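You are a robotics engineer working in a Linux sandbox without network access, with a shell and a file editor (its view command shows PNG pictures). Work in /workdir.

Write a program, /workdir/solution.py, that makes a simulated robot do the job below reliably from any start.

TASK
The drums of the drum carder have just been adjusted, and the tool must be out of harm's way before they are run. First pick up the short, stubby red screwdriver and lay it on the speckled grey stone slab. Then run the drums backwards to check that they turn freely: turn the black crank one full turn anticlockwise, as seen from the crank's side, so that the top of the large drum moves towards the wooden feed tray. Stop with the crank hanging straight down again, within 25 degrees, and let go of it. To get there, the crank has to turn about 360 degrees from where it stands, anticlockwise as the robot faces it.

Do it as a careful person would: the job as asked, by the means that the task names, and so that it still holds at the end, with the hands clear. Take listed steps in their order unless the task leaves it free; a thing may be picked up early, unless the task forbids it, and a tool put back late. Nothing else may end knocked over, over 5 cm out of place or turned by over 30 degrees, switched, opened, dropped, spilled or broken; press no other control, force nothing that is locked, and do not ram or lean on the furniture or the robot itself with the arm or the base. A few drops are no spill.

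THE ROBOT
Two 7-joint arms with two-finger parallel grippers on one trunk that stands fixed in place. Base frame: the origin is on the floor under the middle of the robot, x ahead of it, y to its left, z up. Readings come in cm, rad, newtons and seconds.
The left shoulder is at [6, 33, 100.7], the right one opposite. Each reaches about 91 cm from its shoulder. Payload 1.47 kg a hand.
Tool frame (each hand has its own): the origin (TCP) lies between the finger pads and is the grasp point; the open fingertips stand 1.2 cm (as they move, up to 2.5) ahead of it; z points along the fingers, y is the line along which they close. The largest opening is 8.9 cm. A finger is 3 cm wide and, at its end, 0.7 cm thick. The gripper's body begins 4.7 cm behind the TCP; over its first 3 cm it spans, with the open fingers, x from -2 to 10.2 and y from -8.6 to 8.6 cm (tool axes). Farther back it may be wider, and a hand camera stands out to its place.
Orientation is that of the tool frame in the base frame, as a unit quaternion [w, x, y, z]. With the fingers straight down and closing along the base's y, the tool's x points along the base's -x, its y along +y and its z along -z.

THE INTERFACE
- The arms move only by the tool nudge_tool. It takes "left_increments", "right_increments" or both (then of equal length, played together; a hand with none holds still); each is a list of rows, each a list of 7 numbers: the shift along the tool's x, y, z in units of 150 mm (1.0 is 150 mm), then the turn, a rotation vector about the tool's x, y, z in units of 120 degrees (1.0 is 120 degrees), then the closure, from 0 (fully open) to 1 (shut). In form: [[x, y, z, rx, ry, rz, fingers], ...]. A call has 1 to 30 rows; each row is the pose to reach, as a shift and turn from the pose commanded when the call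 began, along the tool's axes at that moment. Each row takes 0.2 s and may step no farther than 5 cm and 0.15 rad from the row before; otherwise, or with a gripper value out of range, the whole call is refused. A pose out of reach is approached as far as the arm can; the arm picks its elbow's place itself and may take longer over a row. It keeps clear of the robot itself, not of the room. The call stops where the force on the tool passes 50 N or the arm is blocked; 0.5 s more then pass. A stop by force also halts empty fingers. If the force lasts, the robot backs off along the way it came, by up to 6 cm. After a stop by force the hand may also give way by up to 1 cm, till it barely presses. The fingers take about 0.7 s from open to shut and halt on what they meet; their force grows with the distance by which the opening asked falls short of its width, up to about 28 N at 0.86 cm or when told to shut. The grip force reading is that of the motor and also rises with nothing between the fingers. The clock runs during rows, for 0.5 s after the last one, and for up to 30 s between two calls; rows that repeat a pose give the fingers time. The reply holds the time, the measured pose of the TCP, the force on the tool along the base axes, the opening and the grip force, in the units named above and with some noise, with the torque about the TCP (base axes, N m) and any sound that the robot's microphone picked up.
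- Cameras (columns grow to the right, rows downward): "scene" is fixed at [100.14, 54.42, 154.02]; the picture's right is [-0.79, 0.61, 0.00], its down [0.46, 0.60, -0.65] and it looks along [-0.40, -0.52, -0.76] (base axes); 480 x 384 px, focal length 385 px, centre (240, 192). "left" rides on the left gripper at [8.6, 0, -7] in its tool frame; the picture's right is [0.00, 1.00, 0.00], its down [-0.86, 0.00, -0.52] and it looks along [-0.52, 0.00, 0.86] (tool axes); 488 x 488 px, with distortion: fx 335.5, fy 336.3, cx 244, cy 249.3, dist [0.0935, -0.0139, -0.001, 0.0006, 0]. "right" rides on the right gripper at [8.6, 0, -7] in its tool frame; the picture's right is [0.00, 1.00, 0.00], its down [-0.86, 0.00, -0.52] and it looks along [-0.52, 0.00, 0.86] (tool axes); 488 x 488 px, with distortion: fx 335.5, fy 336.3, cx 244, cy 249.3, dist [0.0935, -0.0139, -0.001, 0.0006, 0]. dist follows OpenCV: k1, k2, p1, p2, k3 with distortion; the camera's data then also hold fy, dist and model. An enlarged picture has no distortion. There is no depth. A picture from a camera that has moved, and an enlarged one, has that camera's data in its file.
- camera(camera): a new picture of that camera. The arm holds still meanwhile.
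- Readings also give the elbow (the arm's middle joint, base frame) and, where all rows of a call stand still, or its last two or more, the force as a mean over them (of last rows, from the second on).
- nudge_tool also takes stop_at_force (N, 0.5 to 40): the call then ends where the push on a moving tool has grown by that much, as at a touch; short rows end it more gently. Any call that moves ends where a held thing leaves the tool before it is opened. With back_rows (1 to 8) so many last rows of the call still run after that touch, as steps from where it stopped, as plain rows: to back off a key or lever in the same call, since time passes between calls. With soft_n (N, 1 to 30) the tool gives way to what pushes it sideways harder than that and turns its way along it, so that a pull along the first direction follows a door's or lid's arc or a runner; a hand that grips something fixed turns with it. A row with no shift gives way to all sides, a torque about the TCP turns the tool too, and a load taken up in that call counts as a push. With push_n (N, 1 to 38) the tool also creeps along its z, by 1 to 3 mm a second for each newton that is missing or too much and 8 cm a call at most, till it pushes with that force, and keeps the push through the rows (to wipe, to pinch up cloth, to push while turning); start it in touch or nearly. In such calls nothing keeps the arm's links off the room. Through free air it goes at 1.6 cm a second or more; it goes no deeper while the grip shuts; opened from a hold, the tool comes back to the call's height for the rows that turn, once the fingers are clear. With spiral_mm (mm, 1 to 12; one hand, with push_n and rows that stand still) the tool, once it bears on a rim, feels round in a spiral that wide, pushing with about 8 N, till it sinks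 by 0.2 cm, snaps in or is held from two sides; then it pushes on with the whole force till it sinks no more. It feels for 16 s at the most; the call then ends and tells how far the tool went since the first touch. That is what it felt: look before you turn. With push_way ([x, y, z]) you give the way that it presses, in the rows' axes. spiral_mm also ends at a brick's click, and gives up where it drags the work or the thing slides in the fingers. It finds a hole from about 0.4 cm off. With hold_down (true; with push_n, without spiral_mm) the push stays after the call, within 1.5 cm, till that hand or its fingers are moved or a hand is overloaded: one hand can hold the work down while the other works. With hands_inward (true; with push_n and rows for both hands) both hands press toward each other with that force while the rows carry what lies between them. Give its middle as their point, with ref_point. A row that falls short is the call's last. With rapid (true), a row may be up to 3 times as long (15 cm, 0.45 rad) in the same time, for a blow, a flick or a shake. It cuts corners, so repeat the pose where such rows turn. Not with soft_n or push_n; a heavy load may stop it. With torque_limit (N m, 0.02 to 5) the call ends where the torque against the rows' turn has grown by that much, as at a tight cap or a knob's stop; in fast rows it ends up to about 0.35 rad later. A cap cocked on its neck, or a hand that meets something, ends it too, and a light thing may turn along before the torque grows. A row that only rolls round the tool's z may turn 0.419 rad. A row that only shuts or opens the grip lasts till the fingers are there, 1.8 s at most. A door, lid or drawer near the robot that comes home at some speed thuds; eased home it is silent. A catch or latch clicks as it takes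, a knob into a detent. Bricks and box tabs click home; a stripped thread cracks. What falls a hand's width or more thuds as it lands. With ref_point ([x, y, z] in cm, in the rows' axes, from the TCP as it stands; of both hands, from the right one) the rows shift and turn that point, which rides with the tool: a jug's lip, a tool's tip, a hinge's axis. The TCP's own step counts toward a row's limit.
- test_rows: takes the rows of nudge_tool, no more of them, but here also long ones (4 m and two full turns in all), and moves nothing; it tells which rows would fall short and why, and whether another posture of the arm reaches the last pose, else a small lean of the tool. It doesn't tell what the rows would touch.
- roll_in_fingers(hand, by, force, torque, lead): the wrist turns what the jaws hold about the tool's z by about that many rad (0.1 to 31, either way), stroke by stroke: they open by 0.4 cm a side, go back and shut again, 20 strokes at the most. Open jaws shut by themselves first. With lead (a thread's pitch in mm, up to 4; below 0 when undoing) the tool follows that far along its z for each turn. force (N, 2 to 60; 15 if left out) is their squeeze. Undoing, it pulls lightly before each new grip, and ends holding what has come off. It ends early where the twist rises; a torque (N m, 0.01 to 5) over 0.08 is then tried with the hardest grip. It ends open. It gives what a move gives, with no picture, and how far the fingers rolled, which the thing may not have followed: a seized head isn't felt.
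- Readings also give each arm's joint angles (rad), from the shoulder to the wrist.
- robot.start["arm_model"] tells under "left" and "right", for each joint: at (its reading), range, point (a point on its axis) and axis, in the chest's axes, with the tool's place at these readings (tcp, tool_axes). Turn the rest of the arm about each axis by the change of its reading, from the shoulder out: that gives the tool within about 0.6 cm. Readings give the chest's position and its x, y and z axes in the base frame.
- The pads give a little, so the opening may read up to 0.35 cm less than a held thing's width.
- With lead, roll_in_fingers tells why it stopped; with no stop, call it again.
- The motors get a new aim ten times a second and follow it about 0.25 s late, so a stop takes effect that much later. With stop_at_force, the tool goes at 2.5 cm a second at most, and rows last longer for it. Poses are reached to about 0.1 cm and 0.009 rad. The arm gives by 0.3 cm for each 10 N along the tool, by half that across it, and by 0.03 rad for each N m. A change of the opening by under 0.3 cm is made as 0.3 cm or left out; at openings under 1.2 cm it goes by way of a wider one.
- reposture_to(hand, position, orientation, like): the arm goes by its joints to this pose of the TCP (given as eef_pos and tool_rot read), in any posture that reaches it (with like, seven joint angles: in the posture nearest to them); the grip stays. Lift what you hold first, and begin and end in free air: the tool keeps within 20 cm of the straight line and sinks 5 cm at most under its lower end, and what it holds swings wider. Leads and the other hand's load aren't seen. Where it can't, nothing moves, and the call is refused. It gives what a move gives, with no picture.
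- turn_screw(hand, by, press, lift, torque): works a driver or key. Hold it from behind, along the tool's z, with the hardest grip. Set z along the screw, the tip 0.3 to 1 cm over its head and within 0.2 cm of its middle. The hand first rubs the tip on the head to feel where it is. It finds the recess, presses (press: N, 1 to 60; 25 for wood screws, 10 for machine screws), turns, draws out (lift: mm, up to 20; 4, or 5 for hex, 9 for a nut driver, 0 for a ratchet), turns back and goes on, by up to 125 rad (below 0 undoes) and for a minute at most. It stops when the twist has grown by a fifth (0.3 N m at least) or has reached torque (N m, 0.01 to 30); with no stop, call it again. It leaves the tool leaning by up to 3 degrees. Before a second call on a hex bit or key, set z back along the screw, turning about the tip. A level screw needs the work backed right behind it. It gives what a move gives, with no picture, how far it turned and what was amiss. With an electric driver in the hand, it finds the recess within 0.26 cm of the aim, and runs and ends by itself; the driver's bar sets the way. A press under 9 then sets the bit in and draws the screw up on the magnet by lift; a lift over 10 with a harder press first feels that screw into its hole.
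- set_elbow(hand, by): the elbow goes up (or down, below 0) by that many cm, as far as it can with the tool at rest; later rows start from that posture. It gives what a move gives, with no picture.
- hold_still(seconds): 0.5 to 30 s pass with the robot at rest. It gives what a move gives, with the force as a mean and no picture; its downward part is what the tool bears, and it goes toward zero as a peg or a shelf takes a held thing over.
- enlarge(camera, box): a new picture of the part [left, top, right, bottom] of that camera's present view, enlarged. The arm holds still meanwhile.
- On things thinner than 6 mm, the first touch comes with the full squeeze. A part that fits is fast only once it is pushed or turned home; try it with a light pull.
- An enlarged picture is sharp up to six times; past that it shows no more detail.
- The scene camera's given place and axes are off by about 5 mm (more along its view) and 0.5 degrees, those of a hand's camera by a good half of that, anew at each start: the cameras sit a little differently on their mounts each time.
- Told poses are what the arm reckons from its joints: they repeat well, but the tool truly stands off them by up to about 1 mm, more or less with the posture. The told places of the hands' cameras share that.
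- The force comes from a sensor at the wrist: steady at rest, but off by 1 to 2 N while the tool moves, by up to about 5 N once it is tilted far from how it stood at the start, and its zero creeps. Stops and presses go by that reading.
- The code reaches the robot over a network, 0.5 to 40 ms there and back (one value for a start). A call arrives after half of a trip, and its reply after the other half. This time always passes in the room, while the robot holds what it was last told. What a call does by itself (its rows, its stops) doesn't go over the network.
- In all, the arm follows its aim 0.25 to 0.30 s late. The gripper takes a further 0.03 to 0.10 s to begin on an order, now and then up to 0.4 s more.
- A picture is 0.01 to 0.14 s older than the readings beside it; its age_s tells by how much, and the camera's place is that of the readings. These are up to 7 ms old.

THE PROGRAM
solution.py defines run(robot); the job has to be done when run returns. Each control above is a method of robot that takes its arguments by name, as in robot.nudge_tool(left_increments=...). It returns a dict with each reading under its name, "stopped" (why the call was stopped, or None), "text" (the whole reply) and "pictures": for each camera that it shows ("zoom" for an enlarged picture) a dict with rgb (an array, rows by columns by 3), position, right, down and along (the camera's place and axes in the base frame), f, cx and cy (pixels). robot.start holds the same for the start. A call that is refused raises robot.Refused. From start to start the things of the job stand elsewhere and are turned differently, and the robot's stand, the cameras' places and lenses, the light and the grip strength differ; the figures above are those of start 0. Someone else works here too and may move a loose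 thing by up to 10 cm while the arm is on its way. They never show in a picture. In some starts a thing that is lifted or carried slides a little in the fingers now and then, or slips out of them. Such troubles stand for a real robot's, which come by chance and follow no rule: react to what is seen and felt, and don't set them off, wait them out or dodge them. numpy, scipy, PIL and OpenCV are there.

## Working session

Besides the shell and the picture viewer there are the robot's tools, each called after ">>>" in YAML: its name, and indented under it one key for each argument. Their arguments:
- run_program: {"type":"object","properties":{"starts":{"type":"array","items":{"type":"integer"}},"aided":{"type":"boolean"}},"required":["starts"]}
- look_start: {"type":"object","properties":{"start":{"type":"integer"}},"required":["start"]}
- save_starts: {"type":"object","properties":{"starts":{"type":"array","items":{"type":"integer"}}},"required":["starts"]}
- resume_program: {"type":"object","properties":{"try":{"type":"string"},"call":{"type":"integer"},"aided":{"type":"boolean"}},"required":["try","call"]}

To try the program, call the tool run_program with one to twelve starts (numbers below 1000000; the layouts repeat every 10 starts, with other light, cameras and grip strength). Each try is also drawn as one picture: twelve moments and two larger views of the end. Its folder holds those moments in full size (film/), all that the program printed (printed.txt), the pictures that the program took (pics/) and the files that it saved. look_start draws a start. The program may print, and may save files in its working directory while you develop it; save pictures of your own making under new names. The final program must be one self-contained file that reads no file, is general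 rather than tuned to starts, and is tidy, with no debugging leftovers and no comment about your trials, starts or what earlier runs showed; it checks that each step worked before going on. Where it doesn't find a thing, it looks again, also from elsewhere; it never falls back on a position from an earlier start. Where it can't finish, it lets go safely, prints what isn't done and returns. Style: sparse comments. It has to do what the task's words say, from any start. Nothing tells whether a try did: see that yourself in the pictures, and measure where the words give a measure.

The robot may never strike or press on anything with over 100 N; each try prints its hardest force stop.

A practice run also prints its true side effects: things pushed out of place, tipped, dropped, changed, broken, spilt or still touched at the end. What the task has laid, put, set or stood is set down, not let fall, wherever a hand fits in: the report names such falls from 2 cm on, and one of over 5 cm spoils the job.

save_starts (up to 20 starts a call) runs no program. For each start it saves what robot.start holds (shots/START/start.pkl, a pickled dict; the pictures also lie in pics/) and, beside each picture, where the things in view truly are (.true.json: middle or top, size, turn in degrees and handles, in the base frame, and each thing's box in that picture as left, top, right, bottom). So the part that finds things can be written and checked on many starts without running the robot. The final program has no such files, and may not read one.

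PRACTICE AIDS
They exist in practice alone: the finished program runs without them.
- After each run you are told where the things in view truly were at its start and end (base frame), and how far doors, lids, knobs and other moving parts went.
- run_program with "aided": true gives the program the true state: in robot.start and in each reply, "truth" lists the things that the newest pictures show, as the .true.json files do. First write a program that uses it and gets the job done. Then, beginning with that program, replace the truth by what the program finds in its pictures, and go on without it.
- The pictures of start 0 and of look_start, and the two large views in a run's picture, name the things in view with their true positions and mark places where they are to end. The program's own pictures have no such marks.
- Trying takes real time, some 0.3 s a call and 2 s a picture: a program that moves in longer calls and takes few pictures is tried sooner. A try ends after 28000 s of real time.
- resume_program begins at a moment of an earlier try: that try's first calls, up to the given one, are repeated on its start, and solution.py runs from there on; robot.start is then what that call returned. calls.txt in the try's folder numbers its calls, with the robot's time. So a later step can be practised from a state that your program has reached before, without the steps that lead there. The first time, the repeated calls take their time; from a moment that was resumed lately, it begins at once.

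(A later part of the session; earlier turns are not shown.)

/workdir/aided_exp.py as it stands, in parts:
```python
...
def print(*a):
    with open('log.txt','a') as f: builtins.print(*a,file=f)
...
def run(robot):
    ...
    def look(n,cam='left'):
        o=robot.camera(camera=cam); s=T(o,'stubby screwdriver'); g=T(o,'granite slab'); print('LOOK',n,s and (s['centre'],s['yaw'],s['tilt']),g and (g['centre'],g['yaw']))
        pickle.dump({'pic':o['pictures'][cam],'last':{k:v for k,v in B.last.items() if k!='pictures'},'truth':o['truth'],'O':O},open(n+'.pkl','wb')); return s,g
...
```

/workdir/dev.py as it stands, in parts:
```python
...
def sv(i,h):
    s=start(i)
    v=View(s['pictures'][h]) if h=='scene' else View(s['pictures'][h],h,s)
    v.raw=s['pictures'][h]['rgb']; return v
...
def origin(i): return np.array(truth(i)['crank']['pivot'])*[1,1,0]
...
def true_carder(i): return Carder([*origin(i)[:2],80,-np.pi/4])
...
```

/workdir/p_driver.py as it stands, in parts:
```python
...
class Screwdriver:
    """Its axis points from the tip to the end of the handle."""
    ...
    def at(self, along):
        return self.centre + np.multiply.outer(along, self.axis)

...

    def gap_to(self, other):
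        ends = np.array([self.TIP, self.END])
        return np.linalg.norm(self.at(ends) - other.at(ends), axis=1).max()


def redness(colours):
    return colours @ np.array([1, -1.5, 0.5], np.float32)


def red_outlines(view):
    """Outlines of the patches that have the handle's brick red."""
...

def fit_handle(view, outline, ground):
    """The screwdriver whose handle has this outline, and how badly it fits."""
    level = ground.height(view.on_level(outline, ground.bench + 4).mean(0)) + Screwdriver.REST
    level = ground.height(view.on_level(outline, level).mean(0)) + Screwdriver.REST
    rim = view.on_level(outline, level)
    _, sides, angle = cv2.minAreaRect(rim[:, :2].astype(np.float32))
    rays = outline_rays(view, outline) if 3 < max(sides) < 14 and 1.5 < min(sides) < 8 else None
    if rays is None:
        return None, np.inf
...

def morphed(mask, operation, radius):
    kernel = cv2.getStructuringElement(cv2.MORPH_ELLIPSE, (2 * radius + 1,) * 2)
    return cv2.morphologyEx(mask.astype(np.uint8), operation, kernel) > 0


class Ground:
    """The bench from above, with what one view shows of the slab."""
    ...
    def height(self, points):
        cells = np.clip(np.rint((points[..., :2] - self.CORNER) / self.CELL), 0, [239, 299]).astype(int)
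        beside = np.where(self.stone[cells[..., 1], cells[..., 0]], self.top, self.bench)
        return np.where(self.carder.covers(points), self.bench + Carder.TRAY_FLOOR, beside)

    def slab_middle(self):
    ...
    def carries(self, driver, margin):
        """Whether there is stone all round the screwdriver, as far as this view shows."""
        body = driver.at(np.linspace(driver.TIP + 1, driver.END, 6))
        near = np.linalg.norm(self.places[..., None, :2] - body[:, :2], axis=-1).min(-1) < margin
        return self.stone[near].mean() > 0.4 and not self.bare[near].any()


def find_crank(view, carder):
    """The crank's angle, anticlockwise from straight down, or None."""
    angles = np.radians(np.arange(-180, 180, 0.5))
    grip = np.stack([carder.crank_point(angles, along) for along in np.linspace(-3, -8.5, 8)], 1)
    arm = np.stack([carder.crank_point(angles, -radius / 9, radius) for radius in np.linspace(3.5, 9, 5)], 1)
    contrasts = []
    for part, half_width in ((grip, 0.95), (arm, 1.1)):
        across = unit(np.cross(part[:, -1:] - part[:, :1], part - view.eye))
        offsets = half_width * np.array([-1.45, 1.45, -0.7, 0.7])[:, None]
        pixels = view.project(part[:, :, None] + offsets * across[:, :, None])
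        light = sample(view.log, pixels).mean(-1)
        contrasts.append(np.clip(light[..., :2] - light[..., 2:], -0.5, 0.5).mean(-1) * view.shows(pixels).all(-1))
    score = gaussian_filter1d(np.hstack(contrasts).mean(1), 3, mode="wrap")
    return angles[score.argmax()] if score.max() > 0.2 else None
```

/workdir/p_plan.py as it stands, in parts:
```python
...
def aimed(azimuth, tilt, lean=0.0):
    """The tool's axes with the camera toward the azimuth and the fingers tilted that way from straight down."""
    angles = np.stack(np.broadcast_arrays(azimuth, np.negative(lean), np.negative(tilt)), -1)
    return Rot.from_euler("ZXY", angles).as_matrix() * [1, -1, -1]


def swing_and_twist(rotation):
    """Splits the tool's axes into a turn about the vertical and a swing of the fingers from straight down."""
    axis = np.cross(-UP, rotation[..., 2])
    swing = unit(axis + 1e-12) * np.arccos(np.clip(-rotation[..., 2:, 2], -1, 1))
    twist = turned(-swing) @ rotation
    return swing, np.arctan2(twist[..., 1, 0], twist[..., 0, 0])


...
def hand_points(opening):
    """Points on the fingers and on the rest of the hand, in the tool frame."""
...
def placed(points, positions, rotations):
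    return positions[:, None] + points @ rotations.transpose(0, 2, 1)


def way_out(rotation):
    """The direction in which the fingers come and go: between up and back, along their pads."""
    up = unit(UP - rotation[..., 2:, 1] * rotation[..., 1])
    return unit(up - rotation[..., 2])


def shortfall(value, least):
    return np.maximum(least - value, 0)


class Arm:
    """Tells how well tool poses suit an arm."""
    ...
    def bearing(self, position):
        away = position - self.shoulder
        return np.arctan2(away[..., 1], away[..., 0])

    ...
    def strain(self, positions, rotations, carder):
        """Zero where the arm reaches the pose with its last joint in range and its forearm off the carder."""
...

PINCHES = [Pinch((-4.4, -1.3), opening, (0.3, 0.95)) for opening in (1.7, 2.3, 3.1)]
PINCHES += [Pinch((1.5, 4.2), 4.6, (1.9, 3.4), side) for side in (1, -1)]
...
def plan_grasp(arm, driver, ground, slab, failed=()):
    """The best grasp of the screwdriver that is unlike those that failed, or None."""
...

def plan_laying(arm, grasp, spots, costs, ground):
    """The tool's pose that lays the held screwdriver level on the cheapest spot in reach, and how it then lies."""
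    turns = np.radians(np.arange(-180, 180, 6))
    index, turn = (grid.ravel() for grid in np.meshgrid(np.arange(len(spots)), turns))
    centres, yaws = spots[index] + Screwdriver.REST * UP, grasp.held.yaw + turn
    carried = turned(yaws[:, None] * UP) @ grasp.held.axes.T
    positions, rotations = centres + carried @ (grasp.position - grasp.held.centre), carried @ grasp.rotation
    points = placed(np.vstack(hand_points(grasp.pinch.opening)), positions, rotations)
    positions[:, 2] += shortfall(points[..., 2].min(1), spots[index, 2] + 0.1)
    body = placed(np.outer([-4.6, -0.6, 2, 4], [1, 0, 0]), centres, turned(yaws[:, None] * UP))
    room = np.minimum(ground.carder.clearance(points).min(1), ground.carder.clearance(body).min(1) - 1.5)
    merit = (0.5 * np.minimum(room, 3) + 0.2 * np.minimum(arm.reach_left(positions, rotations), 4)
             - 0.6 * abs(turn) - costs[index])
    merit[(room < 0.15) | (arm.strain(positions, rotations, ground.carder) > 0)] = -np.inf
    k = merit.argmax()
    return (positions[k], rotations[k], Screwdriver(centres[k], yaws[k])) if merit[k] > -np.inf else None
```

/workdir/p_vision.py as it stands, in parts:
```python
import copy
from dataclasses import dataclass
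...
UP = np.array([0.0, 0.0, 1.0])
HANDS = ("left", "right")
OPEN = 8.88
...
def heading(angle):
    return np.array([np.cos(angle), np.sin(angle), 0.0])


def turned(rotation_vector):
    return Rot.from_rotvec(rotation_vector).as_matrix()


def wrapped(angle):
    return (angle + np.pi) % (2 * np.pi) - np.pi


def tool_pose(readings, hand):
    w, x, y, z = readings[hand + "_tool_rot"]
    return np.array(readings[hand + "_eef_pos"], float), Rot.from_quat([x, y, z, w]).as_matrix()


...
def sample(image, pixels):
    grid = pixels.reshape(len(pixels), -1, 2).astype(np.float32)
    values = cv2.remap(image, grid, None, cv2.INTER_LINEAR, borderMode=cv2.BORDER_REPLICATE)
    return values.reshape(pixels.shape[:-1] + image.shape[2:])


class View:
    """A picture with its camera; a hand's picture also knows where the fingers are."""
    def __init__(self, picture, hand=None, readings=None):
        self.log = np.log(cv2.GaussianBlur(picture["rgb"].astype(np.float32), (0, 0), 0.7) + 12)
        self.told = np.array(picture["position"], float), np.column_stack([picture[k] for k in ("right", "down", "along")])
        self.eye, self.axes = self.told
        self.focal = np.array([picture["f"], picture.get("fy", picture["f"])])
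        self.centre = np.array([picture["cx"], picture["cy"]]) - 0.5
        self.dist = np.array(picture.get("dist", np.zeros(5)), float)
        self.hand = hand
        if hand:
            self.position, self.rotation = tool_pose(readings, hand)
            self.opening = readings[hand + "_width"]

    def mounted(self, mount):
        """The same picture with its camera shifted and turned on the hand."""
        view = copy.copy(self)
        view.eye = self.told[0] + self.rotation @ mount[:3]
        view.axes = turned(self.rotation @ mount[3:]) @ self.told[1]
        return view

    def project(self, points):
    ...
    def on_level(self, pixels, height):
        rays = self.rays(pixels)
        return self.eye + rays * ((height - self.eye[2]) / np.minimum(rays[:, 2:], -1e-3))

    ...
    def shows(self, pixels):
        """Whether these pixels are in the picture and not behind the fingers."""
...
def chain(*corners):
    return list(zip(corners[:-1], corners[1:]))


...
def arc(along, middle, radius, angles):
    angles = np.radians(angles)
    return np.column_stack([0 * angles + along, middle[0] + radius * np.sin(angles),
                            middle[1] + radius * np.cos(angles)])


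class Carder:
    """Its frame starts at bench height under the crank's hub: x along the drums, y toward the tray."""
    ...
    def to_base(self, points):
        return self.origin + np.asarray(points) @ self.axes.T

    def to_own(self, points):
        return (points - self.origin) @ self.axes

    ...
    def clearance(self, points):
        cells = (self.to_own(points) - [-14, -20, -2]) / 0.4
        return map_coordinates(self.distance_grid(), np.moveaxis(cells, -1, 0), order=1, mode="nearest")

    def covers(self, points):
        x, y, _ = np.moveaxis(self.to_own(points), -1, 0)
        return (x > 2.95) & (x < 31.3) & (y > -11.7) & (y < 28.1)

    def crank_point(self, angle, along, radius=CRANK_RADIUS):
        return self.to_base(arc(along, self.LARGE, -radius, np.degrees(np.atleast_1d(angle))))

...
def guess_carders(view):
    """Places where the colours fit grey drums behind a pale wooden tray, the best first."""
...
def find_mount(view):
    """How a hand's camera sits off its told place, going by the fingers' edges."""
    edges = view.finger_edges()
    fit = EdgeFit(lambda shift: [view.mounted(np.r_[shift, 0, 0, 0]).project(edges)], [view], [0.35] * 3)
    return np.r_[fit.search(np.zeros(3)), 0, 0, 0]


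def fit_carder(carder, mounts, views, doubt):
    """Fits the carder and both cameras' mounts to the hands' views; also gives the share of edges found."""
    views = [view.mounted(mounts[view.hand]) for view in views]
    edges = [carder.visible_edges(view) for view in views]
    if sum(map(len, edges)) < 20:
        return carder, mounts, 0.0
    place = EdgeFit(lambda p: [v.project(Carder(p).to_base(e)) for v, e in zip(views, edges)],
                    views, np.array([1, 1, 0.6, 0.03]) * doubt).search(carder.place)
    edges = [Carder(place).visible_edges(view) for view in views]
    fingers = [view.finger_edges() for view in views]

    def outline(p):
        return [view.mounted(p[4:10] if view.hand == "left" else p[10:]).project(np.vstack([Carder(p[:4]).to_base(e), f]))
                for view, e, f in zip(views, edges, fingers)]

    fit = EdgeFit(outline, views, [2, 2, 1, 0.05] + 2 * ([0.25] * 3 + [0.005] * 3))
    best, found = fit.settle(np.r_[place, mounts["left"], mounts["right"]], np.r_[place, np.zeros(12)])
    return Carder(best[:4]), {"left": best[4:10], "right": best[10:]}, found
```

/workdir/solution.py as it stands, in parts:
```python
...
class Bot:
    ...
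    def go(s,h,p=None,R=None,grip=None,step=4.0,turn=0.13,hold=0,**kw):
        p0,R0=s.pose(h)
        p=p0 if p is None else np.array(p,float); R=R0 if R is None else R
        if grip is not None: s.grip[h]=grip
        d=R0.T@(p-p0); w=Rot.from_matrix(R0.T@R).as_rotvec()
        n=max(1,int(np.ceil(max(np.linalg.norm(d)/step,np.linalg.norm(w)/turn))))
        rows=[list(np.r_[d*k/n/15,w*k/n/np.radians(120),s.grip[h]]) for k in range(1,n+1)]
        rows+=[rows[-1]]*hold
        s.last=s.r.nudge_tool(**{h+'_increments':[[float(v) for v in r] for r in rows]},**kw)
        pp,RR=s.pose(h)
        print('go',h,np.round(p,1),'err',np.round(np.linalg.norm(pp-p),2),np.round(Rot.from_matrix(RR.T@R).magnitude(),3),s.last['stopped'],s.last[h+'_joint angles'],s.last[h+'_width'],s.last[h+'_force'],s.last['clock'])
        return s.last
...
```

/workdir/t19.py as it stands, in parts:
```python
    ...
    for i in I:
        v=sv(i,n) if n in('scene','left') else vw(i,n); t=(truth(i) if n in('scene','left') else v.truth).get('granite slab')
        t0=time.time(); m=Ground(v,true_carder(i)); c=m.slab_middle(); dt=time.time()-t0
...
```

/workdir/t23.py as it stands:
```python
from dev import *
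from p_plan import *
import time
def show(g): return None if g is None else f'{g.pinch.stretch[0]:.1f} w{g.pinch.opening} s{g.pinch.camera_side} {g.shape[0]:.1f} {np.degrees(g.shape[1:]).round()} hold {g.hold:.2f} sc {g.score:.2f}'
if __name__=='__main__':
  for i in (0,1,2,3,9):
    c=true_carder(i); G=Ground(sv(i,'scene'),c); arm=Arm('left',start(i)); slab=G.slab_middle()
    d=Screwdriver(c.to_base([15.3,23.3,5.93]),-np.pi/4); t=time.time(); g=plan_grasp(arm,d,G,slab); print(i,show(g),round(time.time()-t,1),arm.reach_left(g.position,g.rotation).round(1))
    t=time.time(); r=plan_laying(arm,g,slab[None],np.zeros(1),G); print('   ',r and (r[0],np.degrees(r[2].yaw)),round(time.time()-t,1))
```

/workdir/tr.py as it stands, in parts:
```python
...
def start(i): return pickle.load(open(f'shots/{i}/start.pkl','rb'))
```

View /workdir/v/scenes.png

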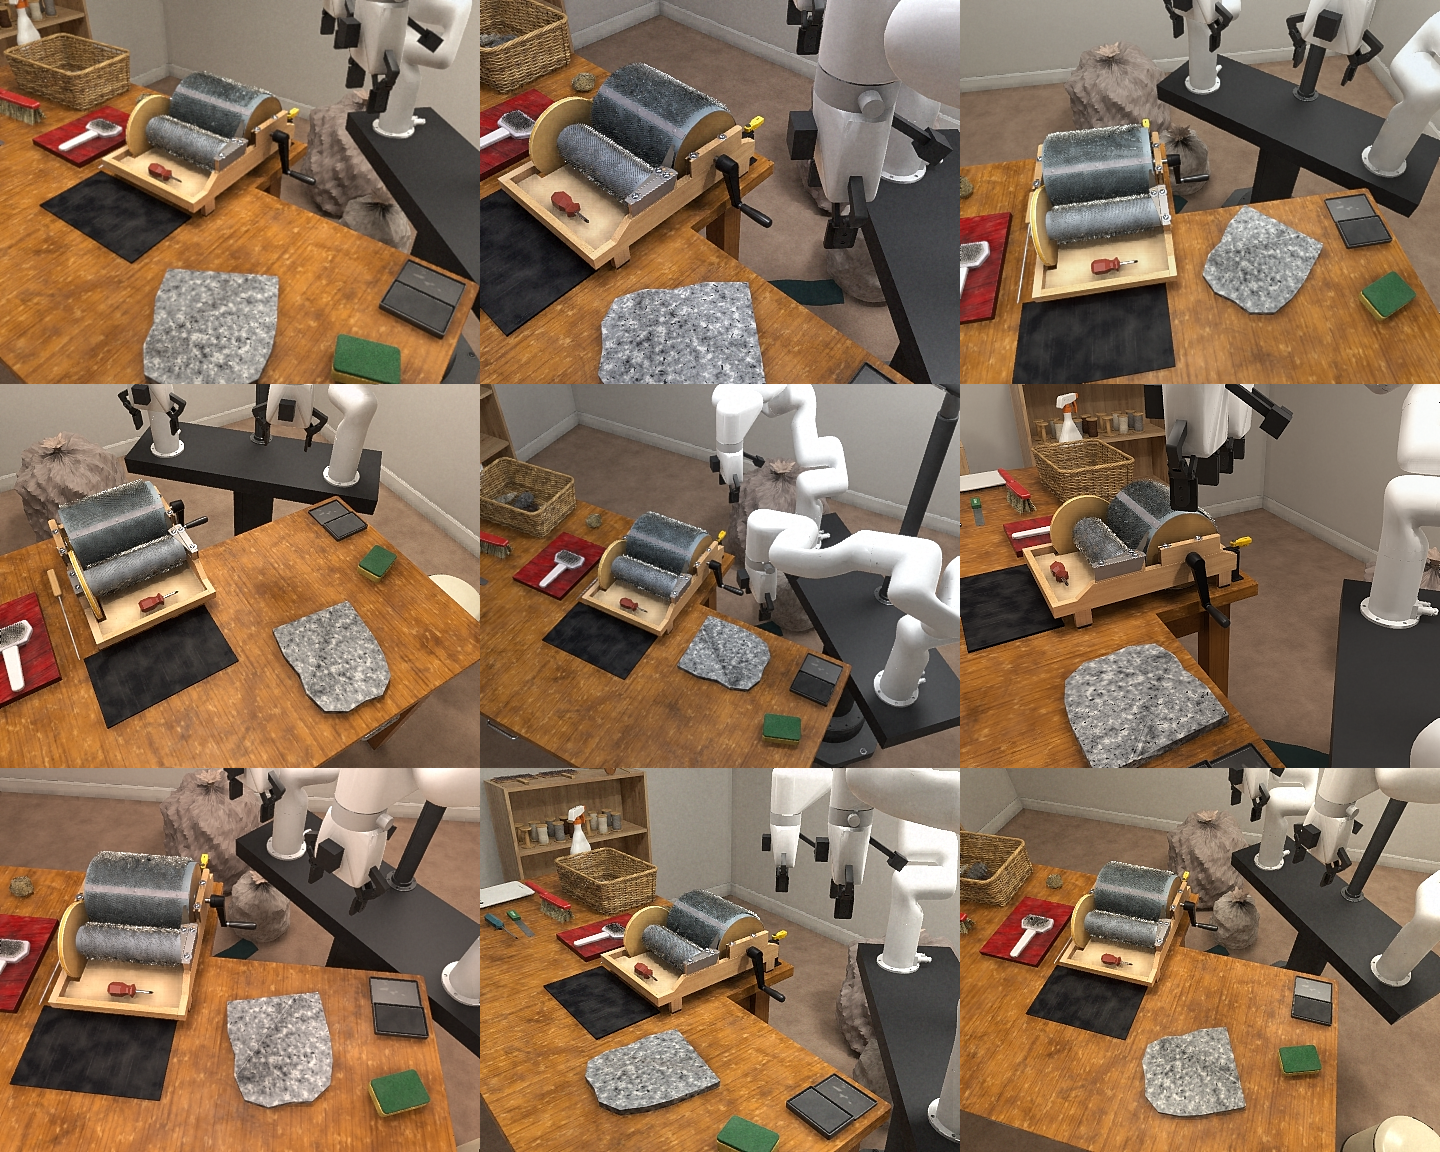

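```bash
cd /workdir && nproc && cat > t25.py <<'E'
import os; os.environ['OMP_NUM_THREADS']='1'; os.environ['OPENBLAS_NUM_THREADS']='1'
from t23 import *
from multiprocessing import Pool
cv2.setNumThreads(1)
def job(x):
    i,a,b=x
    c=true_carder(i); G=Ground(sv(i,'scene'),c); slab=G.slab_middle()
    d=Screwdriver(c.to_base([a,b,5.93 if b<27 else 1.5]),-np.pi/4)
    return f'L{i} a{a} b{b} | L: {show(plan_grasp(Arm("left",start(i)),d,G,slab))} | R: {show(plan_grasp(Arm("right",start(i)),d,G,None))}'
if __name__=='__main__':
    X=[(i,a,b) for i in (9,0,2) for a,b in ((9.6,20.1),(9.6,23),(9.6,25),(15,20.1),(15,25),(20,20.1),(20,22.5),(20,25),(24.5,20.1),(24.5,22.5),(24.5,25),(15,30),(15,33),(21,31))]
    with Pool(4) as p: print('\n'.join(p.map(job,X)))
E
time python3 t25.py
```

```text
2
L9 a9.6 b20.1 | L: None | R: None
L9 a9.6 b23 | L: -4.4 w2.3 s1 -1.8 [47. 23.  0.] hold 0.10 sc 4.73 | R: None
L9 a9.6 b25 | L: None | R: None
L9 a15 b20.1 | L: -4.4 w1.7 s1 -2.2 [42. 29.  2.] hold 0.11 sc 4.83 | R: None
L9 a15 b25 | L: None | R: None
L9 a20 b20.1 | L: None | R: None
L9 a20 b22.5 | L: -4.4 w1.7 s1 -3.0 [56. 17. -0.] hold 0.30 sc 5.04 | R: None
L9 a20 b25 | L: None | R: None
L9 a24.5 b20.1 | L: None | R: None
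L9 a24.5 b22.5 | L: None | R: None
L9 a24.5 b25 | L: None | R: None
L9 a15 b30 | L: None | R: None
L9 a15 b33 | L: -4.4 w2.3 s1 -2.8 [59. 26.  7.] hold 0.22 sc 5.11 | R: None
L9 a21 b31 | L: None | R: None
L0 a9.6 b20.1 | L: None | R: None
L0 a9.6 b23 | L: -4.4 w2.3 s1 -2.4 [38. 22. -0.] hold 0.12 sc 4.74 | R: 1.5 w4.6 s1 3.0 [38. 11. 15.] hold 0.15 sc 4.53
L0 a9.6 b25 | L: None | R: None
L0 a15 b20.1 | L: -4.4 w1.7 s1 -3.0 [35. 23. -0.] hold 0.18 sc 5.05 | R: None
L0 a15 b25 | L: None | R: None
L0 a20 b20.1 | L: -4.4 w2.3 s1 -3.1 [54. 24. -9.] hold 0.10 sc 4.70 | R: None
L0 a20 b22.5 | L: -4.4 w1.7 s1 -2.9 [52. 18.  0.] hold 0.27 sc 5.51 | R: -4.4 w3.1 s1 -3.1 [37. 17. 20.] hold 0.11 sc 4.68
L0 a20 b25 | L: None | R: None
L0 a24.5 b20.1 | L: None | R: None
L0 a24.5 b22.5 | L: None | R: -4.4 w2.3 s1 -3.2 [46. 22. 21.] hold 0.10 sc 3.85
L0 a24.5 b25 | L: None | R: None
L0 a15 b30 | L: None | R: None
L0 a15 b33 | L: -4.4 w1.7 s1 -2.7 [59. 22. -0.] hold 0.42 sc 5.65 | R: None
L0 a21 b31 | L: None | R: None
L2 a9.6 b20.1 | L: -4.4 w1.7 s1 -3.0 [ 2. 18.  8.] hold 1.31 sc 4.74 | R: None
L2 a9.6 b23 | L: -4.4 w2.3 s1 -3.1 [7. 7. 2.] hold 1.33 sc 5.62 | R: -4.4 w2.3 s1 -3.1 [-4.  2.  4.] hold 1.36 sc 5.64
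L2 a9.6 b25 | L: None | R: None
L2 a15 b20.1 | L: -4.4 w1.7 s1 -3.0 [19. 19.  0.] hold 0.43 sc 5.35 | R: -4.4 w1.7 s1 -3.2 [30. 21.  0.] hold 0.19 sc 4.97
L2 a15 b25 | L: None | R: None
L2 a20 b20.1 | L: -4.4 w1.7 s1 -3.1 [33. 22. -0.] hold 0.20 sc 5.21 | R: -4.4 w1.7 s1 -2.8 [38. 23. -0.] hold 0.18 sc 4.93
L2 a20 b22.5 | L: -4.4 w1.7 s1 -2.9 [33. 12. -0.] hold 0.44 sc 5.90 | R: -4.4 w2.3 s1 -3.1 [16.  8.  3.] hold 0.93 sc 5.88
L2 a20 b25 | L: None | R: None
L2 a24.5 b20.1 | L: None | R: None
L2 a24.5 b22.5 | L: -4.4 w2.3 s1 -3.0 [46. 18.  4.] hold 0.18 sc 5.14 | R: -4.4 w3.1 s1 -2.9 [28. 15. 19.] hold 0.20 sc 5.40
L2 a24.5 b25 | L: None | R: None
L2 a15 b30 | L: None | R: None
L2 a15 b33 | L: -4.4 w2.3 s1 -3.1 [29. 11. -1.] hold 0.58 sc 6.12 | R: -4.4 w3.1 s1 -3.3 [39. 16. 28.] hold 0.16 sc 4.41
L2 a21 b31 | L: -4.4 w1.7 s1 -3.0 [49. 32.  1.] hold 0.18 sc 5.35 | R: None
real	0m44.458s
user	1m25.920s
sys	0m1.583s
```

```bash
cd /workdir && python3 - <<'E'
import re
s=open('p_plan.py').read()
s=s.replace('''        self.hand = hand
        self.shoulder = start["chest position"] + np.array(start["arm_model"][hand]["point"][0]) @ start["chest axes"]
''','''        model = start["arm_model"][hand]
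        self.hand = hand
        self.shoulder = start["chest position"] + np.array(model["point"][0]) @ start["chest axes"]
        self.roll_sense = -np.sign(np.dot(model["axis"][-1], model["tool_axes"][2]))
''')
s=s.replace("for opening in (1.7, 2.3, 3.1)]","for opening in (1.3, 1.7, 2.3, 3.1)]")
s+='''

def plan_look(arm, spot, azimuth, carder):
    """A pose from which the hand's camera has the spot in view beyond the fingers."""
    back = np.arange(12, 40, 2.0)
    positions = spot + 15 * UP - np.outer(back, heading(azimuth))
    rotations = aimed(azimuth, np.arctan2(back, 26) + 0.36)
    room = carder.clearance(placed(np.vstack(hand_points(OPEN)), positions, rotations)).min(1)
    usable = np.flatnonzero((room > 2) & (arm.strain(positions, rotations, carder) == 0))
    return (positions[usable[0]], rotations[usable[0]]) if len(usable) else None
'''
open('p_plan.py','w').write(s)
s=open('p_driver.py').read()
s=s.replace('''    def gap_to(self, other):''','''    def surface(self):
        ring = arc(0, (0, 0), 1.4, np.arange(0, 360, 45)) @ self.axes.T
        return np.vstack([self.at(np.linspace(self.TIP, self.COLLAR, 4))] + [self.at(x) + ring for x in (-0.4, 2, self.END)])

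    def gap_to(self, other):''')
s=s.replace('''def morphed(''','''def shows_handle(view, driver):
    """Whether the view is red where this screwdriver's handle should be."""
    pixels = view.project(driver.at(np.linspace(-0.3, 4.2, 16)))
    red = redness(sample(view.log, pixels))[view.shows(pixels)] > 0.3
    return len(red) > 0 and red.mean() > 0.8


def morphed(''')
open('p_driver.py','w').write(s)
E
cat > p_job.py <<'E'
from p_plan import *
# ---


class Unfinished(Exception):
    """A step that could not be done."""


class Slipped(Exception):
    """The screwdriver has left the fingers."""


class Body:
    """Moves the arms, works the fingers and takes the pictures."""

    def __init__(self, robot):
        self.robot, self.readings = robot, robot.start
        self.arms = {hand: Arm(hand, robot.start) for hand in HANDS}
        self.opening = dict.fromkeys(HANDS, OPEN)

    def pose(self, hand):
        return tool_pose(self.readings, hand)

    def width(self, hand):
        return self.readings[hand + "_width"]

    def view(self, camera):
        picture = self.robot.camera(camera=camera)["pictures"][camera]
        return View(picture, camera, self.readings) if camera in HANDS else View(picture)

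    def play(self, hand, start, positions, rotations, **options):
        """One call from the pose commanded last through these poses; tells whether it ran to its end."""
        shifts = (positions - start[0]) @ start[1] / 15
        turns = Rot.from_matrix(start[1].T @ rotations).as_rotvec() / np.radians(120)
        rows = np.column_stack([shifts, turns, np.full(len(shifts), 1 - self.opening[hand] / OPEN)])
        self.readings = self.robot.nudge_tool(**{hand + "_increments": rows.tolist()}, **options)
        return not self.readings["stopped"]

    def set_fingers(self, hand, opening):
        self.opening[hand] = opening
        for _ in range(3):
            position, rotation = self.pose(hand)
            if self.play(hand, (position, rotation), np.array([position] * 4), np.array([rotation] * 4)):
                return

    def roll(self, hand):
        """The tool's turn about the vertical against the arm's bearing, counted as the last joint is wound."""
        arm, (position, rotation) = self.arms[hand], self.pose(hand)
        wound = arm.roll_sense * self.readings[hand + "_joint angles"][-1]
        return wound + wrapped(swing_and_twist(rotation)[1] - arm.bearing(position) - wound)

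    def route(self, hand, position, rotation, lift, step):
        """Poses on the way to a goal, by way of points that far out from both ends."""
        arm, (start, facing) = self.arms[hand], self.pose(hand)
        swings, twists = swing_and_twist(np.array([facing, rotation]))
        bearings = arm.bearing(np.array([start, position]))
        twists = bearings + [self.roll(hand), wrapped(twists[1] - bearings[1])]
        ends = np.column_stack([[start, position], swings, twists])
        lifted = ends + np.pad(lift * way_out(np.array([facing, rotation])), ((0, 0), (0, 4)))
        poses = []
        for first, last in chain(ends[0], *lifted, ends[1]) if lift else [ends]:
            change = last - first
            count = max(np.linalg.norm(change[:3]) / step, (np.linalg.norm(change[3:6]) + abs(change[6])) / 0.11)
            poses += list(np.linspace(first, last, int(count) + 2)[1:])
        poses = np.array(poses)
        return poses[:, :3], turned(poses[:, 3:6]) @ aimed(poses[:, 6], 0.0)

    def move(self, hand, position, rotation, lift=0, step=3.5, **options):
        """Tells whether the tool got there."""
        positions, rotations = self.route(hand, position, rotation, lift, step)
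        for rows in np.array_split(np.arange(len(positions)), len(positions) // 21 + 1):
            if not self.play(hand, self.pose(hand), positions[rows], rotations[rows], **options):
                return False
            there, facing = self.pose(hand)
            askew = Rot.from_matrix(facing.T @ rotations[rows[-1]]).magnitude()
            if np.linalg.norm(there - positions[rows[-1]]) > 1 or askew > 0.035:
                return False
        return True

    def travel(self, hand, position, rotation, carder, load=(), step=3.5):
        """Moves by the lowest way that keeps the hand and its load clear of the carder and the bench."""
        points = np.vstack([*hand_points(round(self.width(hand), 1)), *load])

        def crowding(lift):
            positions, rotations = self.route(hand, position, rotation, lift, 0.8)
            swept = placed(points, positions, rotations)
            room = np.minimum(carder.clearance(swept), swept[..., 2] - carder.origin[2] - Ground.SLAB_THICKNESS).min(1)
            near_ends = [room[end] + 0.3 * np.linalg.norm(positions - positions[end], axis=1) for end in (0, -1)]
            return shortfall(room, np.minimum(np.minimum(*near_ends), 2.5) - 0.2).max()

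        return self.move(hand, position, rotation, min((0, 2, 4, 7, 10, 15, 22), key=crowding), step)


class Job:
    def __init__(self, robot):
        self.body = Body(robot)
        self.carder = self.mounts = self.slab = None
        self.carder_views = {}
        self.failed_grasps = []
        self.holding = None

    def go(self, hand, position, rotation):
        if not any(self.body.travel(hand, position, rotation, self.carder) for _ in range(2)):
            raise Unfinished(f"the {hand} arm did not get where it had to")

    def park(self, hand):
        roll = np.clip(self.body.roll(hand), -2.8, 2.8)
        self.go(hand, self.body.arms[hand].shoulder + [30, 0, 14], aimed(roll, 0.0))

    def look(self, hand, survey=None):
        """A picture from the hand; under a survey's name it also goes into the fit of the carder."""
        view = self.body.view(hand)
        if survey:
            views = {**self.carder_views, (hand, survey): view}
            carder, mounts, found = fit_carder(self.carder, self.mounts, views.values(), 0.5)
            if found > 0.75:
                self.carder, self.mounts, self.carder_views = carder, mounts, views
        return view.mounted(self.mounts[hand])

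    def find_carder(self):
        start = self.body.readings
        scene = View(start["pictures"]["scene"])
        views = [View(start["pictures"][hand], hand, start) for hand in HANDS]
        mounts = {view.hand: find_mount(view) for view in views}
        for sideways in (6, -12, 6):
            fits = []
            for guess in guess_carders(scene):
                fits.append(fit_carder(guess, mounts, views, 1.5))
                if fits[-1][2] > 0.88:
                    break
            carder, fitted_mounts, found = max(fits, key=itemgetter(2))
            if found > 0.75:
                self.carder, self.mounts = carder, fitted_mounts
                self.carder_views = {(view.hand, "first"): view for view in views}
                self.slab = Ground(scene, carder).slab_middle()
                return
            for hand in HANDS:
                position, rotation = self.body.pose(hand)
                self.body.move(hand, position + [-2, sideways, 5], rotation)
            scene, views = self.body.view("scene"), [self.body.view(hand) for hand in HANDS]
        raise Unfinished("the carder was not found")

    def looks_at(self, hand, spots):
        """Takes the hand to a view of each spot in turn."""
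        arm, seen = self.body.arms[hand], []
        for spot in spots:
            if any(np.linalg.norm(spot - other) < 4 for other in seen):
                continue
            seen.append(spot)
            azimuth, survey = arm.bearing(spot), None
            if self.carder.covers(spot) and hand == "left":
                spot = self.carder.to_base([self.carder.to_own(spot)[0], 25, 6])
                azimuth, survey = self.carder.place[3], "tray"
            pose = plan_look(arm, spot, azimuth, self.carder)
            if pose and self.body.travel(hand, *pose, self.carder):
                yield self.look(hand, survey)

    def bench_spots(self):
        """A sweep of the bench beside the tray."""
        return self.carder.to_base([(x, y, 1.3) for x, y in ((16, 36), (-2, 36), (-6, 22), (-20, 22), (-18, 38), (-30, 32))])

    def find_slab(self, hand, view=None):
        """Brings the slab's place up to date, by this view or else by others."""
        def views():
            if view:
                yield view
            yield self.body.view("scene")
            if not self.holding:
                yield from self.looks_at(hand, self.bench_spots())

        for each in views():
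            middle = Ground(each, self.carder).slab_middle()
            if middle is not None:
                self.slab = middle
                return True
        return False

    def screwdriver_in(self, view, near):
        ground = Ground(view, self.carder)
        fits = [fit_handle(view, outline, ground) for outline in red_outlines(view)]
        drivers = [driver for driver, cost in fits if cost < 0.75]
        return min(drivers, key=lambda driver: np.linalg.norm(driver.centre - near), default=None), ground

    def red_spots(self, near):
        """Where the scene camera shows red of about the handle's size, the nearest first."""
        view = self.body.view("scene")
        ground, spots = Ground(view, self.carder), []
        for outline in red_outlines(view):
            level = ground.height(view.on_level(outline, ground.bench + 6).mean(0)) + Screwdriver.REST
            rim = view.on_level(outline, level)
            if np.ptp(rim, axis=0).max() < 12:
                spots.append(rim.mean(0))
        return sorted(spots, key=lambda spot: np.linalg.norm(spot - near))

    def find_screwdriver(self, near, from_here):
        def spots():
            yield near
            yield from self.red_spots(near)[:3]
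            yield from self.carder.to_base([(x, 23, 6) for x in (10, 17, 24)])
            yield from self.bench_spots()

        def views():
            if from_here:
                yield self.look("left")
            self.body.opening["left"] = OPEN
            yield from self.looks_at("left", spots())

        for view in views():
            driver, ground = self.screwdriver_in(view, near)
            if driver:
                return driver, ground
        raise Unfinished("the screwdriver was not found")

    def back_out(self, hand, distance):
        position, rotation = self.body.pose(hand)
        self.body.move(hand, position + distance * way_out(rotation), rotation, step=2)

    def pick_up(self, hand, grasp, driver):
        """Closes in step by step, watching the screwdriver; tells whether the fingers have it."""
        out, shift = way_out(grasp.rotation), np.zeros(3)
        self.body.opening[hand] = grasp.pinch.opening
        self.go(hand, grasp.position + 7 * out, grasp.rotation)
        for back in (7, 2.2, 0):
            if back < 7:
                goal = grasp.position + shift + back * out
                self.body.move(hand, goal, grasp.rotation, step=0.5, stop_at_force=5)
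                if np.linalg.norm(self.body.pose(hand)[0] - goal) > 0.5:
                    self.failed_grasps.append(grasp)
                    break
            view = self.look(hand)
            seen = self.screwdriver_in(view, driver.centre)[0]
            if seen and back:
                shift = (seen.at(grasp.shape[0]) - driver.at(grasp.shape[0])) * [1, 1, 0]
            if seen.gap_to(driver) > (0.5 if back else 1.0) if seen else not shows_handle(view, driver):
                break
        else:
            self.body.set_fingers(hand, 0.0)
            self.holding = hand, grasp
            if self.holds():
                return True
            self.holding = None
            self.failed_grasps.append(grasp)
            self.body.set_fingers(hand, grasp.pinch.opening)
        self.back_out(hand, 8 - back)
        return False

    def holds(self):
        hand, grasp = self.holding
        return grasp.pinch.held[0] < self.body.width(hand) < grasp.pinch.held[1]

    def check_hold(self):
        if self.body.readings["stopped"]:
            self.body.set_fingers(self.holding[0], 0.0)
        if not self.holds():
            raise Slipped

    def carry(self, position, rotation):
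        hand, grasp = self.holding
        load = (grasp.held.surface() - grasp.position) @ grasp.rotation
        for _ in range(3):
            arrived = self.body.travel(hand, position, rotation, self.carder, load, step=2)
            self.check_hold()
            if arrived:
                return
        raise Unfinished("the way was blocked with the screwdriver in the hand")

    def touch_down(self, position, rotation):
        """Lowers the screwdriver till it bears on what is under it."""
        hand = self.holding[0]
        for force in (4, 10):
            self.body.move(hand, position - 0.4 * UP, rotation, step=0.4, stop_at_force=force)
            self.check_hold()
            if self.body.pose(hand)[0][2] < position[2] + 0.5:
                return

    def release(self):
        (hand, grasp), self.holding = self.holding, None
        self.body.set_fingers(hand, grasp.pinch.opening)
        self.back_out(hand, 10)

    def slab_laying(self, hand, grasp, ground):
        offsets = np.array([radius * heading(angle) for radius in (1.5, 3, 4.5) for angle in np.arange(8) * np.pi / 4])
        offsets = np.vstack([0 * UP, offsets])
        costs = 0.15 * (offsets ** 2).sum(1)
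        return plan_laying(self.body.arms[hand], grasp, self.slab + offsets, costs, ground)

    def lay_on_slab(self, ground):
        """Tells where the screwdriver was laid; it is still held if the slab is out of reach."""
        hand, grasp = self.holding
        self.back_out(hand, 4)
        self.check_hold()
        for margin in (3.0, 3.0, 3.0, 2.5, 2.0, 1.5):
            laying = self.slab_laying(hand, grasp, ground)
            if laying is None:
                return None
            position, rotation, laid = laying
            aimed_at = self.slab
            self.carry(position + 4 * UP, rotation)
            if not self.find_slab(hand, self.look(hand)):
                self.carry(position + 14 * way_out(rotation), rotation)
                self.find_slab(hand, self.look(hand))
                continue
            if np.linalg.norm(self.slab - aimed_at) > 2:
                continue
            self.body.move(hand, position + 1.2 * UP, rotation, step=0.7, stop_at_force=8)
            self.check_hold()
            if Ground(self.look(hand), self.carder).carries(laid, margin):
                self.touch_down(position, rotation)
                if Ground(self.look(hand), self.carder).carries(laid, margin):
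                    self.release()
                    return laid.centre
            self.back_out(hand, 4)
            self.check_hold()
        raise Unfinished("no clear place on the slab was found")

    def shift_in_tray(self, ground):
        """Puts the screwdriver where the left hand can take it better; tells where that is."""
        hand, grasp = self.holding
        spots = np.array([(x, y, Carder.TRAY_FLOOR) for x in np.arange(12, 24) for y in (22, 22.5, 23, 23.5)])
        costs = abs(spots[:, :2] - [14, 23]) @ [0.4, 1.5]
        laying = plan_laying(self.body.arms[hand], grasp, self.carder.to_base(spots), costs, ground)
        position, rotation, laid = laying or (grasp.position, grasp.rotation, grasp.held)
        if np.linalg.norm(self.body.pose(hand)[0] - grasp.position) < 1 and self.carder.covers(grasp.position):
            self.body.move(hand, position + 0.3 * UP, rotation, step=0.5, stop_at_force=8)
            self.check_hold()
        else:
            self.carry(position + 4 * way_out(rotation), rotation)
        self.touch_down(position, rotation)
        self.release()
        return laid.centre

    def choose_grasp(self, driver, ground):
        for hand in HANDS:
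            grasp = plan_grasp(self.body.arms[hand], driver, ground, self.slab, self.failed_grasps)
            if grasp:
                return hand, grasp
        raise Unfinished("the screwdriver lies where neither hand can take it")

    def put_screwdriver_away(self):
        self.park("right")
        if self.slab is None and not self.find_slab("left"):
            raise Unfinished("the slab was not found")
        near, hand, laid, shifts = self.carder.to_base([15, 23, 6]), None, False, 0
        for _ in range(12):
            driver, ground = self.find_screwdriver(near, from_here=hand == "left")
            near = driver.centre
            if laid and abs(driver.pitch) < 0.15 and ground.carries(driver, 1.8):
                self.park("left")
                return
            laid = False
            hand, grasp = self.choose_grasp(driver, ground)
            if hand == "right":
                self.park("left")
            try:
                if self.pick_up(hand, grasp, driver):
                    weak = grasp.hold < 0.25 and shifts < 2 and self.carder.covers(driver.centre)
                    if not weak and self.slab_laying(hand, grasp, ground):
                        near = self.lay_on_slab(ground)
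                        laid = near is not None
                    if not laid:
                        near, shifts = self.shift_in_tray(ground), shifts + 1
            except Slipped:
                near = self.body.pose(hand)[0]
                near[2] = ground.height(near) + Screwdriver.REST
                self.release()
            if hand == "right":
                self.park("right")
        raise Unfinished("the screwdriver did not come to lie on the slab")

    def crank_pose(self, angles):
        """The right hand's pose on the crank's grip, from above and leaning away from the carder."""
        rotation = aimed(self.carder.place[3] + np.pi, np.radians(-15))
        return self.carder.crank_point(angles, -7.2) - 1.1 * rotation[:, 2], rotation

    def measure_crank(self, expected):
        """The crank's angle, counted so that it is nearest to the expected one."""
        (grip,), rotation = self.crank_pose(expected)
        (lowest,), _ = self.crank_pose(0.0)
        for position in (np.r_[grip[:2], max(lowest[2] + 28, grip[2] + 14)], grip - 12 * rotation[:, 2], lowest + 36 * UP):
            self.go("right", position, rotation)
            angle = find_crank(self.look("right", "crank"), self.carder)
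            if angle is not None:
                return expected + wrapped(angle - expected)
        raise Unfinished("the crank was not found")

    def wind(self, angle, goal):
        """Takes the crank's grip, turns it toward the goal and lets go; tells how far the hand got."""
        (grip,), rotation = self.crank_pose(angle)
        self.body.opening["right"] = 4.4
        self.go("right", grip - 12 * rotation[:, 2], rotation)
        self.body.move("right", grip - 3 * rotation[:, 2], rotation, step=2)
        if self.body.move("right", grip, rotation, step=0.5, stop_at_force=8):
            self.body.set_fingers("right", 0.0)
            stops = np.linspace(angle, goal, int(abs(goal - angle) / 0.8) + 2)
            for first, last in chain(*stops):
                if not 1.2 < self.body.width("right") < 2.8:
                    break
                positions = self.crank_pose(np.linspace(first, last, 10))[0]
                angle = last
                if not self.body.play("right", (positions[0], rotation), positions[1:], np.array([rotation] * 9),
                                      stop_at_force=20):
                    break
            self.body.set_fingers("right", 4.4)
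        self.body.move("right", self.body.pose("right")[0] - 12 * rotation[:, 2], rotation, step=2)
        return angle

    def turn_crank(self):
        angle = self.measure_crank(0.0)
        goal = 2 * np.pi + np.clip(angle, -0.2, 0.2)
        for _ in range(4):
            angle = self.measure_crank(self.wind(angle, goal))
            if abs(angle - goal) < 0.12:
                self.park("right")
                return
        raise Unfinished(f"the crank stands {abs(np.degrees(goal - angle)):.0f} degrees off a full turn")

    def let_go(self):
        """Puts a held screwdriver back where it was taken, and frees the hands."""
        if self.holding:
            grasp = self.holding[1]
            with suppress(Slipped, Unfinished):
                self.carry(grasp.position + 4 * way_out(grasp.rotation), grasp.rotation)
            with suppress(Slipped):
                self.touch_down(grasp.position, grasp.rotation)
            self.release()
        for hand in HANDS:
            if self.body.opening[hand] == 0:
                self.body.set_fingers(hand, 4.4)
                self.back_out(hand, 10)


def run(robot):
    job = Job(robot)
    to_do = ["lay the screwdriver on the slab", "turn the crank once anticlockwise"]
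    try:
        job.find_carder()
        for step in (job.put_screwdriver_away, job.turn_crank):
            step()
            to_do.pop(0)
    except (Unfinished, robot.Refused) as trouble:
        with suppress(robot.Refused):
            job.let_go()
        print(f"Not done: {'; '.join(to_do)} ({trouble}).")
E
sed -i 's/^import copy$/import copy\nfrom contextlib import suppress/' p_vision.py
cat > shim.py <<'E'


import functools, pickle, time, traceback
np.set_printoptions(precision=2, suppress=True, linewidth=200)
def _log(*a):
    with open('log.txt', 'a') as f: print(*a, file=f)
def _s(x):
    if isinstance(x, Grasp): return f'G[{x.pinch.stretch[0]:.1f} w{x.pinch.opening} s{x.pinch.camera_side} {x.shape[0]:.1f} {np.degrees(x.shape[1:]).round()} hold {x.hold:.2f} sc {x.score:.2f}]'
    if isinstance(x, Screwdriver): return f'D[{x.centre} own {_J.carder.to_own(x.centre)} yaw {np.degrees(x.yaw):.1f} pitch {np.degrees(x.pitch):.1f}]'
    if isinstance(x, Carder): return f'C[{x.origin} {np.degrees(x.place[3]):.2f}]'
    if isinstance(x, (Ground, View, Job, Body, Arm, dict)): return '.'
    if isinstance(x, (tuple, list)): return '(' + ', '.join(map(_s, x)) + ')'
    if isinstance(x, np.ndarray) and x.ndim > 1: return '#'
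    if isinstance(x, float): return f'{x:.2f}'
    return str(x)
def _wrap(owner, name, args=True):
    f = getattr(owner, name) if owner else globals()[name]
    @functools.wraps(f)
    def g(*a, **k):
        try: r = f(*a, **k)
        except Exception as e:
            _log(name, 'RAISED', repr(e)); raise
        _log(name, _s(a) if args else '', '->', _s(r)); return r
    setattr(owner, name, g) if owner else globals().__setitem__(name, g)
for _n in ('fit_carder', 'fit_handle', 'plan_grasp', 'plan_laying', 'find_crank', 'shows_handle'): _wrap(None, _n, False)
for _n in ('slab_middle', 'carries'): _wrap(Ground, _n, False)
for _n in ('pick_up', 'lay_on_slab', 'shift_in_tray', 'measure_crank', 'wind', 'red_spots'): _wrap(Job, _n, False)
_play, _view, _init, _run, _move = Body.play, Body.view, Job.__init__, run, Body.move
def _p(self, hand, start, positions, rotations, **o):
    r = _play(self, hand, start, positions, rotations, **o); R = self.readings
    _log(f"   {R['clock']:.1f} {hand[0]} n{len(positions)} {positions[-1]} err {np.linalg.norm(self.pose(hand)[0]-positions[-1]):.2f} w {self.width(hand)} F {R[hand+'_force']} {o.get('stop_at_force','')} {R['stopped'] or ''}")
    return r
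_count = [0]
def _v(self, camera):
    o = self.robot.camera(camera=camera); picture = o['pictures'][camera]; _count[0] += 1
    T = {t['name']: t for t in o.get('truth') or []}
    _log('view', _count[0], camera, *[f"TRUE {n[:6]} {T[n]['centre']} yaw {T[n].get('yaw')} tilt {T[n].get('tilt')}" for n in ('stubby screwdriver', 'granite slab') if n in T])
    pickle.dump({'pic': picture, 'cam': camera, 'last': {k: v for k, v in self.readings.items() if k != 'pictures'}, 'truth': o.get('truth'),
                 'place': _J.carder and _J.carder.place, 'mounts': _J.mounts}, open(f'v{_count[0]:02d}.pkl', 'wb'))
    return View(picture, camera, self.readings) if camera in HANDS else View(picture)
def _i(self, robot):
    global _J
    _J = self; _init(self, robot)
def _m(self, hand, position, rotation, lift=0, step=3.5, **o):
    if lift: _log('   lift', lift)
    return _move(self, hand, position, rotation, lift, step, **o)
Body.play, Body.view, Job.__init__, Body.move = _p, _v, _i, _m
def run(robot):
    try: _run(robot)
    except Exception:
        _log(traceback.format_exc()); raise
E
cat > build.py <<'E'
import sys
out=open('p_vision.py').read().rstrip('\n')+'\n'
for n in ('p_driver.py','p_plan.py','p_job.py'):
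    out+='\n\n'+open(n).read().split('# ---\n',1)[1].strip('\n')+'\n'
if 'dev' in sys.argv: out+=open('shim.py').read()
open('solution.py','w').write(out)
print(out.count('\n'),'lines')
E
python3 build.py dev && python3 -c "
import solution as s, tr, numpy as np
st=tr.start(0)
for h in s.HANDS: print(h, s.Arm(h,st).roll_sense, st['arm_model'][h]['tool_axes'], st['arm_model'][h]['axis'][-1])
class R: start=st
b=s.Body(R); print([np.degrees(b.roll(h)) for h in s.HANDS])
p,r=b.route('left',np.array([72.,0,101]),s.aimed(-.78,.78),4,3.5); print(len(p), np.degrees(s.swing_and_twist(r)[1]).round(), np.abs(r[-1]-s.aimed(-.78,.78)).max())
print(max(s.Rot.from_matrix(a.T@b).magnitude() for a,b in zip(r[:-1],r[1:])))
"
```

```text
1193 lines
left 1.0 [[-1.0, -0.0003, -0.0002], [-0.0003, 1.0, -0.0006], [0.0002, -0.0006, -1.0]] [-0.0002, 0.0006, 1.0]
right -1.0 [[-1.0, -0.0005, -0.0001], [-0.0005, 1.0, 0.0004], [0.0001, 0.0004, -1.0]] [0.0001, 0.0004, -1.0]
[np.float64(-160.19258741037274), np.float64(162.35355763373386)]
33 [-180. -180. -175. -171. -166. -161. -157. -152. -147. -143. -138. -133. -129. -124. -119. -115. -110. -105. -101.  -96.  -91.  -87.  -82.  -77.  -73.  -68.  -63.  -59.  -54.  -49.  -45.  -45.  -45.] 2.978728375069295e-13
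0.08575872191604789
```

>>> run_program:
  starts: [1]
  aided: true

```text
start 1: the program ran to its end; ended at 94 s after 48 calls; force stops 0; side effects: none; picture: runs/009_start1/film.png
truly, at the start (base frame, cm): stubby screwdriver middle [76.8, 0.7, 85.9], turned 135.0 degrees; granite slab middle [70.2, 39.1, 80.8], turned 76.0 degrees; crank middle [48.7, -5.1, 87.0], turned to 0.0 degrees (shut 0.0, open 360.0); crank side rear block screw middle [50.2, -9.5, 93.2], turned to -0.0 degrees (shut 0.0, open 360.0); crank side bearing block middle [51.6, -8.1, 91.1], slid to -0.08 (shut -0.2, open 0.4); yellow hold-down lever middle [43.1, -19.1, 88.8], turned to 0.0 degrees (shut 0.0, open 90.0); crank side front block screw middle [55.4, -4.3, 93.2], turned to -0.0 degrees (shut 0.0, open 360.0); hold-down jaw middle [45.1, -17.1, 87.9], slid to -0.01 (shut -0.1, open 0.2); rear cap screw middle [60.0, 0.4, 92.9], turned to -0.0 degrees (shut 0.0, open 360.0); fibre guard middle [61.3, -0.8, 92.9], slid to 0.0 (shut 0.0, open 0.8); fibre guard screw middle [61.3, -0.9, 92.8], turned to -0.0 degrees (shut 0.0, open 360.0); front cap screw middle [64.8, 5.2, 92.9], turned to -0.0 degrees (shut 0.0, open 360.0); large drum middle [61.2, -16.9, 90.0], turned to 0.0 degrees (shut 0.0, open 360.0); crank grip middle [44.0, -2.3, 79.8], turned to 0.0 degrees (shut 0.0, open 360.0); ink pad middle [32.5, 37.5, 80.8], turned 135.0 degrees; drum carder middle [67.3, -11.2, 87.7], turned 135.0 degrees
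truly, at the end (base frame, cm): stubby screwdriver middle [69.9, 37.2, 82.9], turned 135.0 degrees; granite slab middle [70.2, 39.1, 80.8], turned 76.0 degrees; crank middle [48.8, -5.1, 87.0], turned to -359.3 degrees (shut 0.0, open 360.0); yellow hold-down lever middle [43.1, -19.1, 88.8], turned to 0.0 degrees (shut 0.0, open 90.0); ink pad middle [32.5, 37.5, 80.8], turned 135.0 degrees; crank side bearing block middle [51.6, -8.1, 91.1], slid to -0.08 (shut -0.2, open 0.4); large drum middle [61.2, -16.9, 90.0], turned to -359.3 degrees (shut 0.0, open 360.0); sponge middle [48.1, 49.5, 81.6]
truly, parts that move: crank turns from 0 (shut) to 360 (open) degrees: 0 at the start, -359.3 to 0.5 on the way, -359.3 at the end; crank side rear block screw turns from 0 (shut) to 360 (open) degrees: -0 at the start, -0 to -0 on the way, 0 at the end; crank side bearing block slides from -2 (shut) to 4 (open) mm: -0.8 at the start, -0.8 to -0.8 on the way, -0.8 at the end; yellow hold-down lever turns from 0 (shut) to 90 (open) degrees: 0 at the start, 0 to 0 on the way, 0 at the end; crank side front block screw turns from 0 (shut) to 360 (open) degrees: -0 at the start, -0 to -0 on the way, 0 at the end; hold-down jaw slides from -1 (shut) to 2 (open) mm: -0.1 at the start, -0.1 to -0.1 on the way, -0.1 at the end; rear cap screw turns from 0 (shut) to 360 (open) degrees: -0 at the start, -0 to -0 on the way, 0 at the end; fibre guard slides from 0 (shut) to 8 (open) mm: 0 at the start, 0 to 0 on the way, 0 at the end
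```

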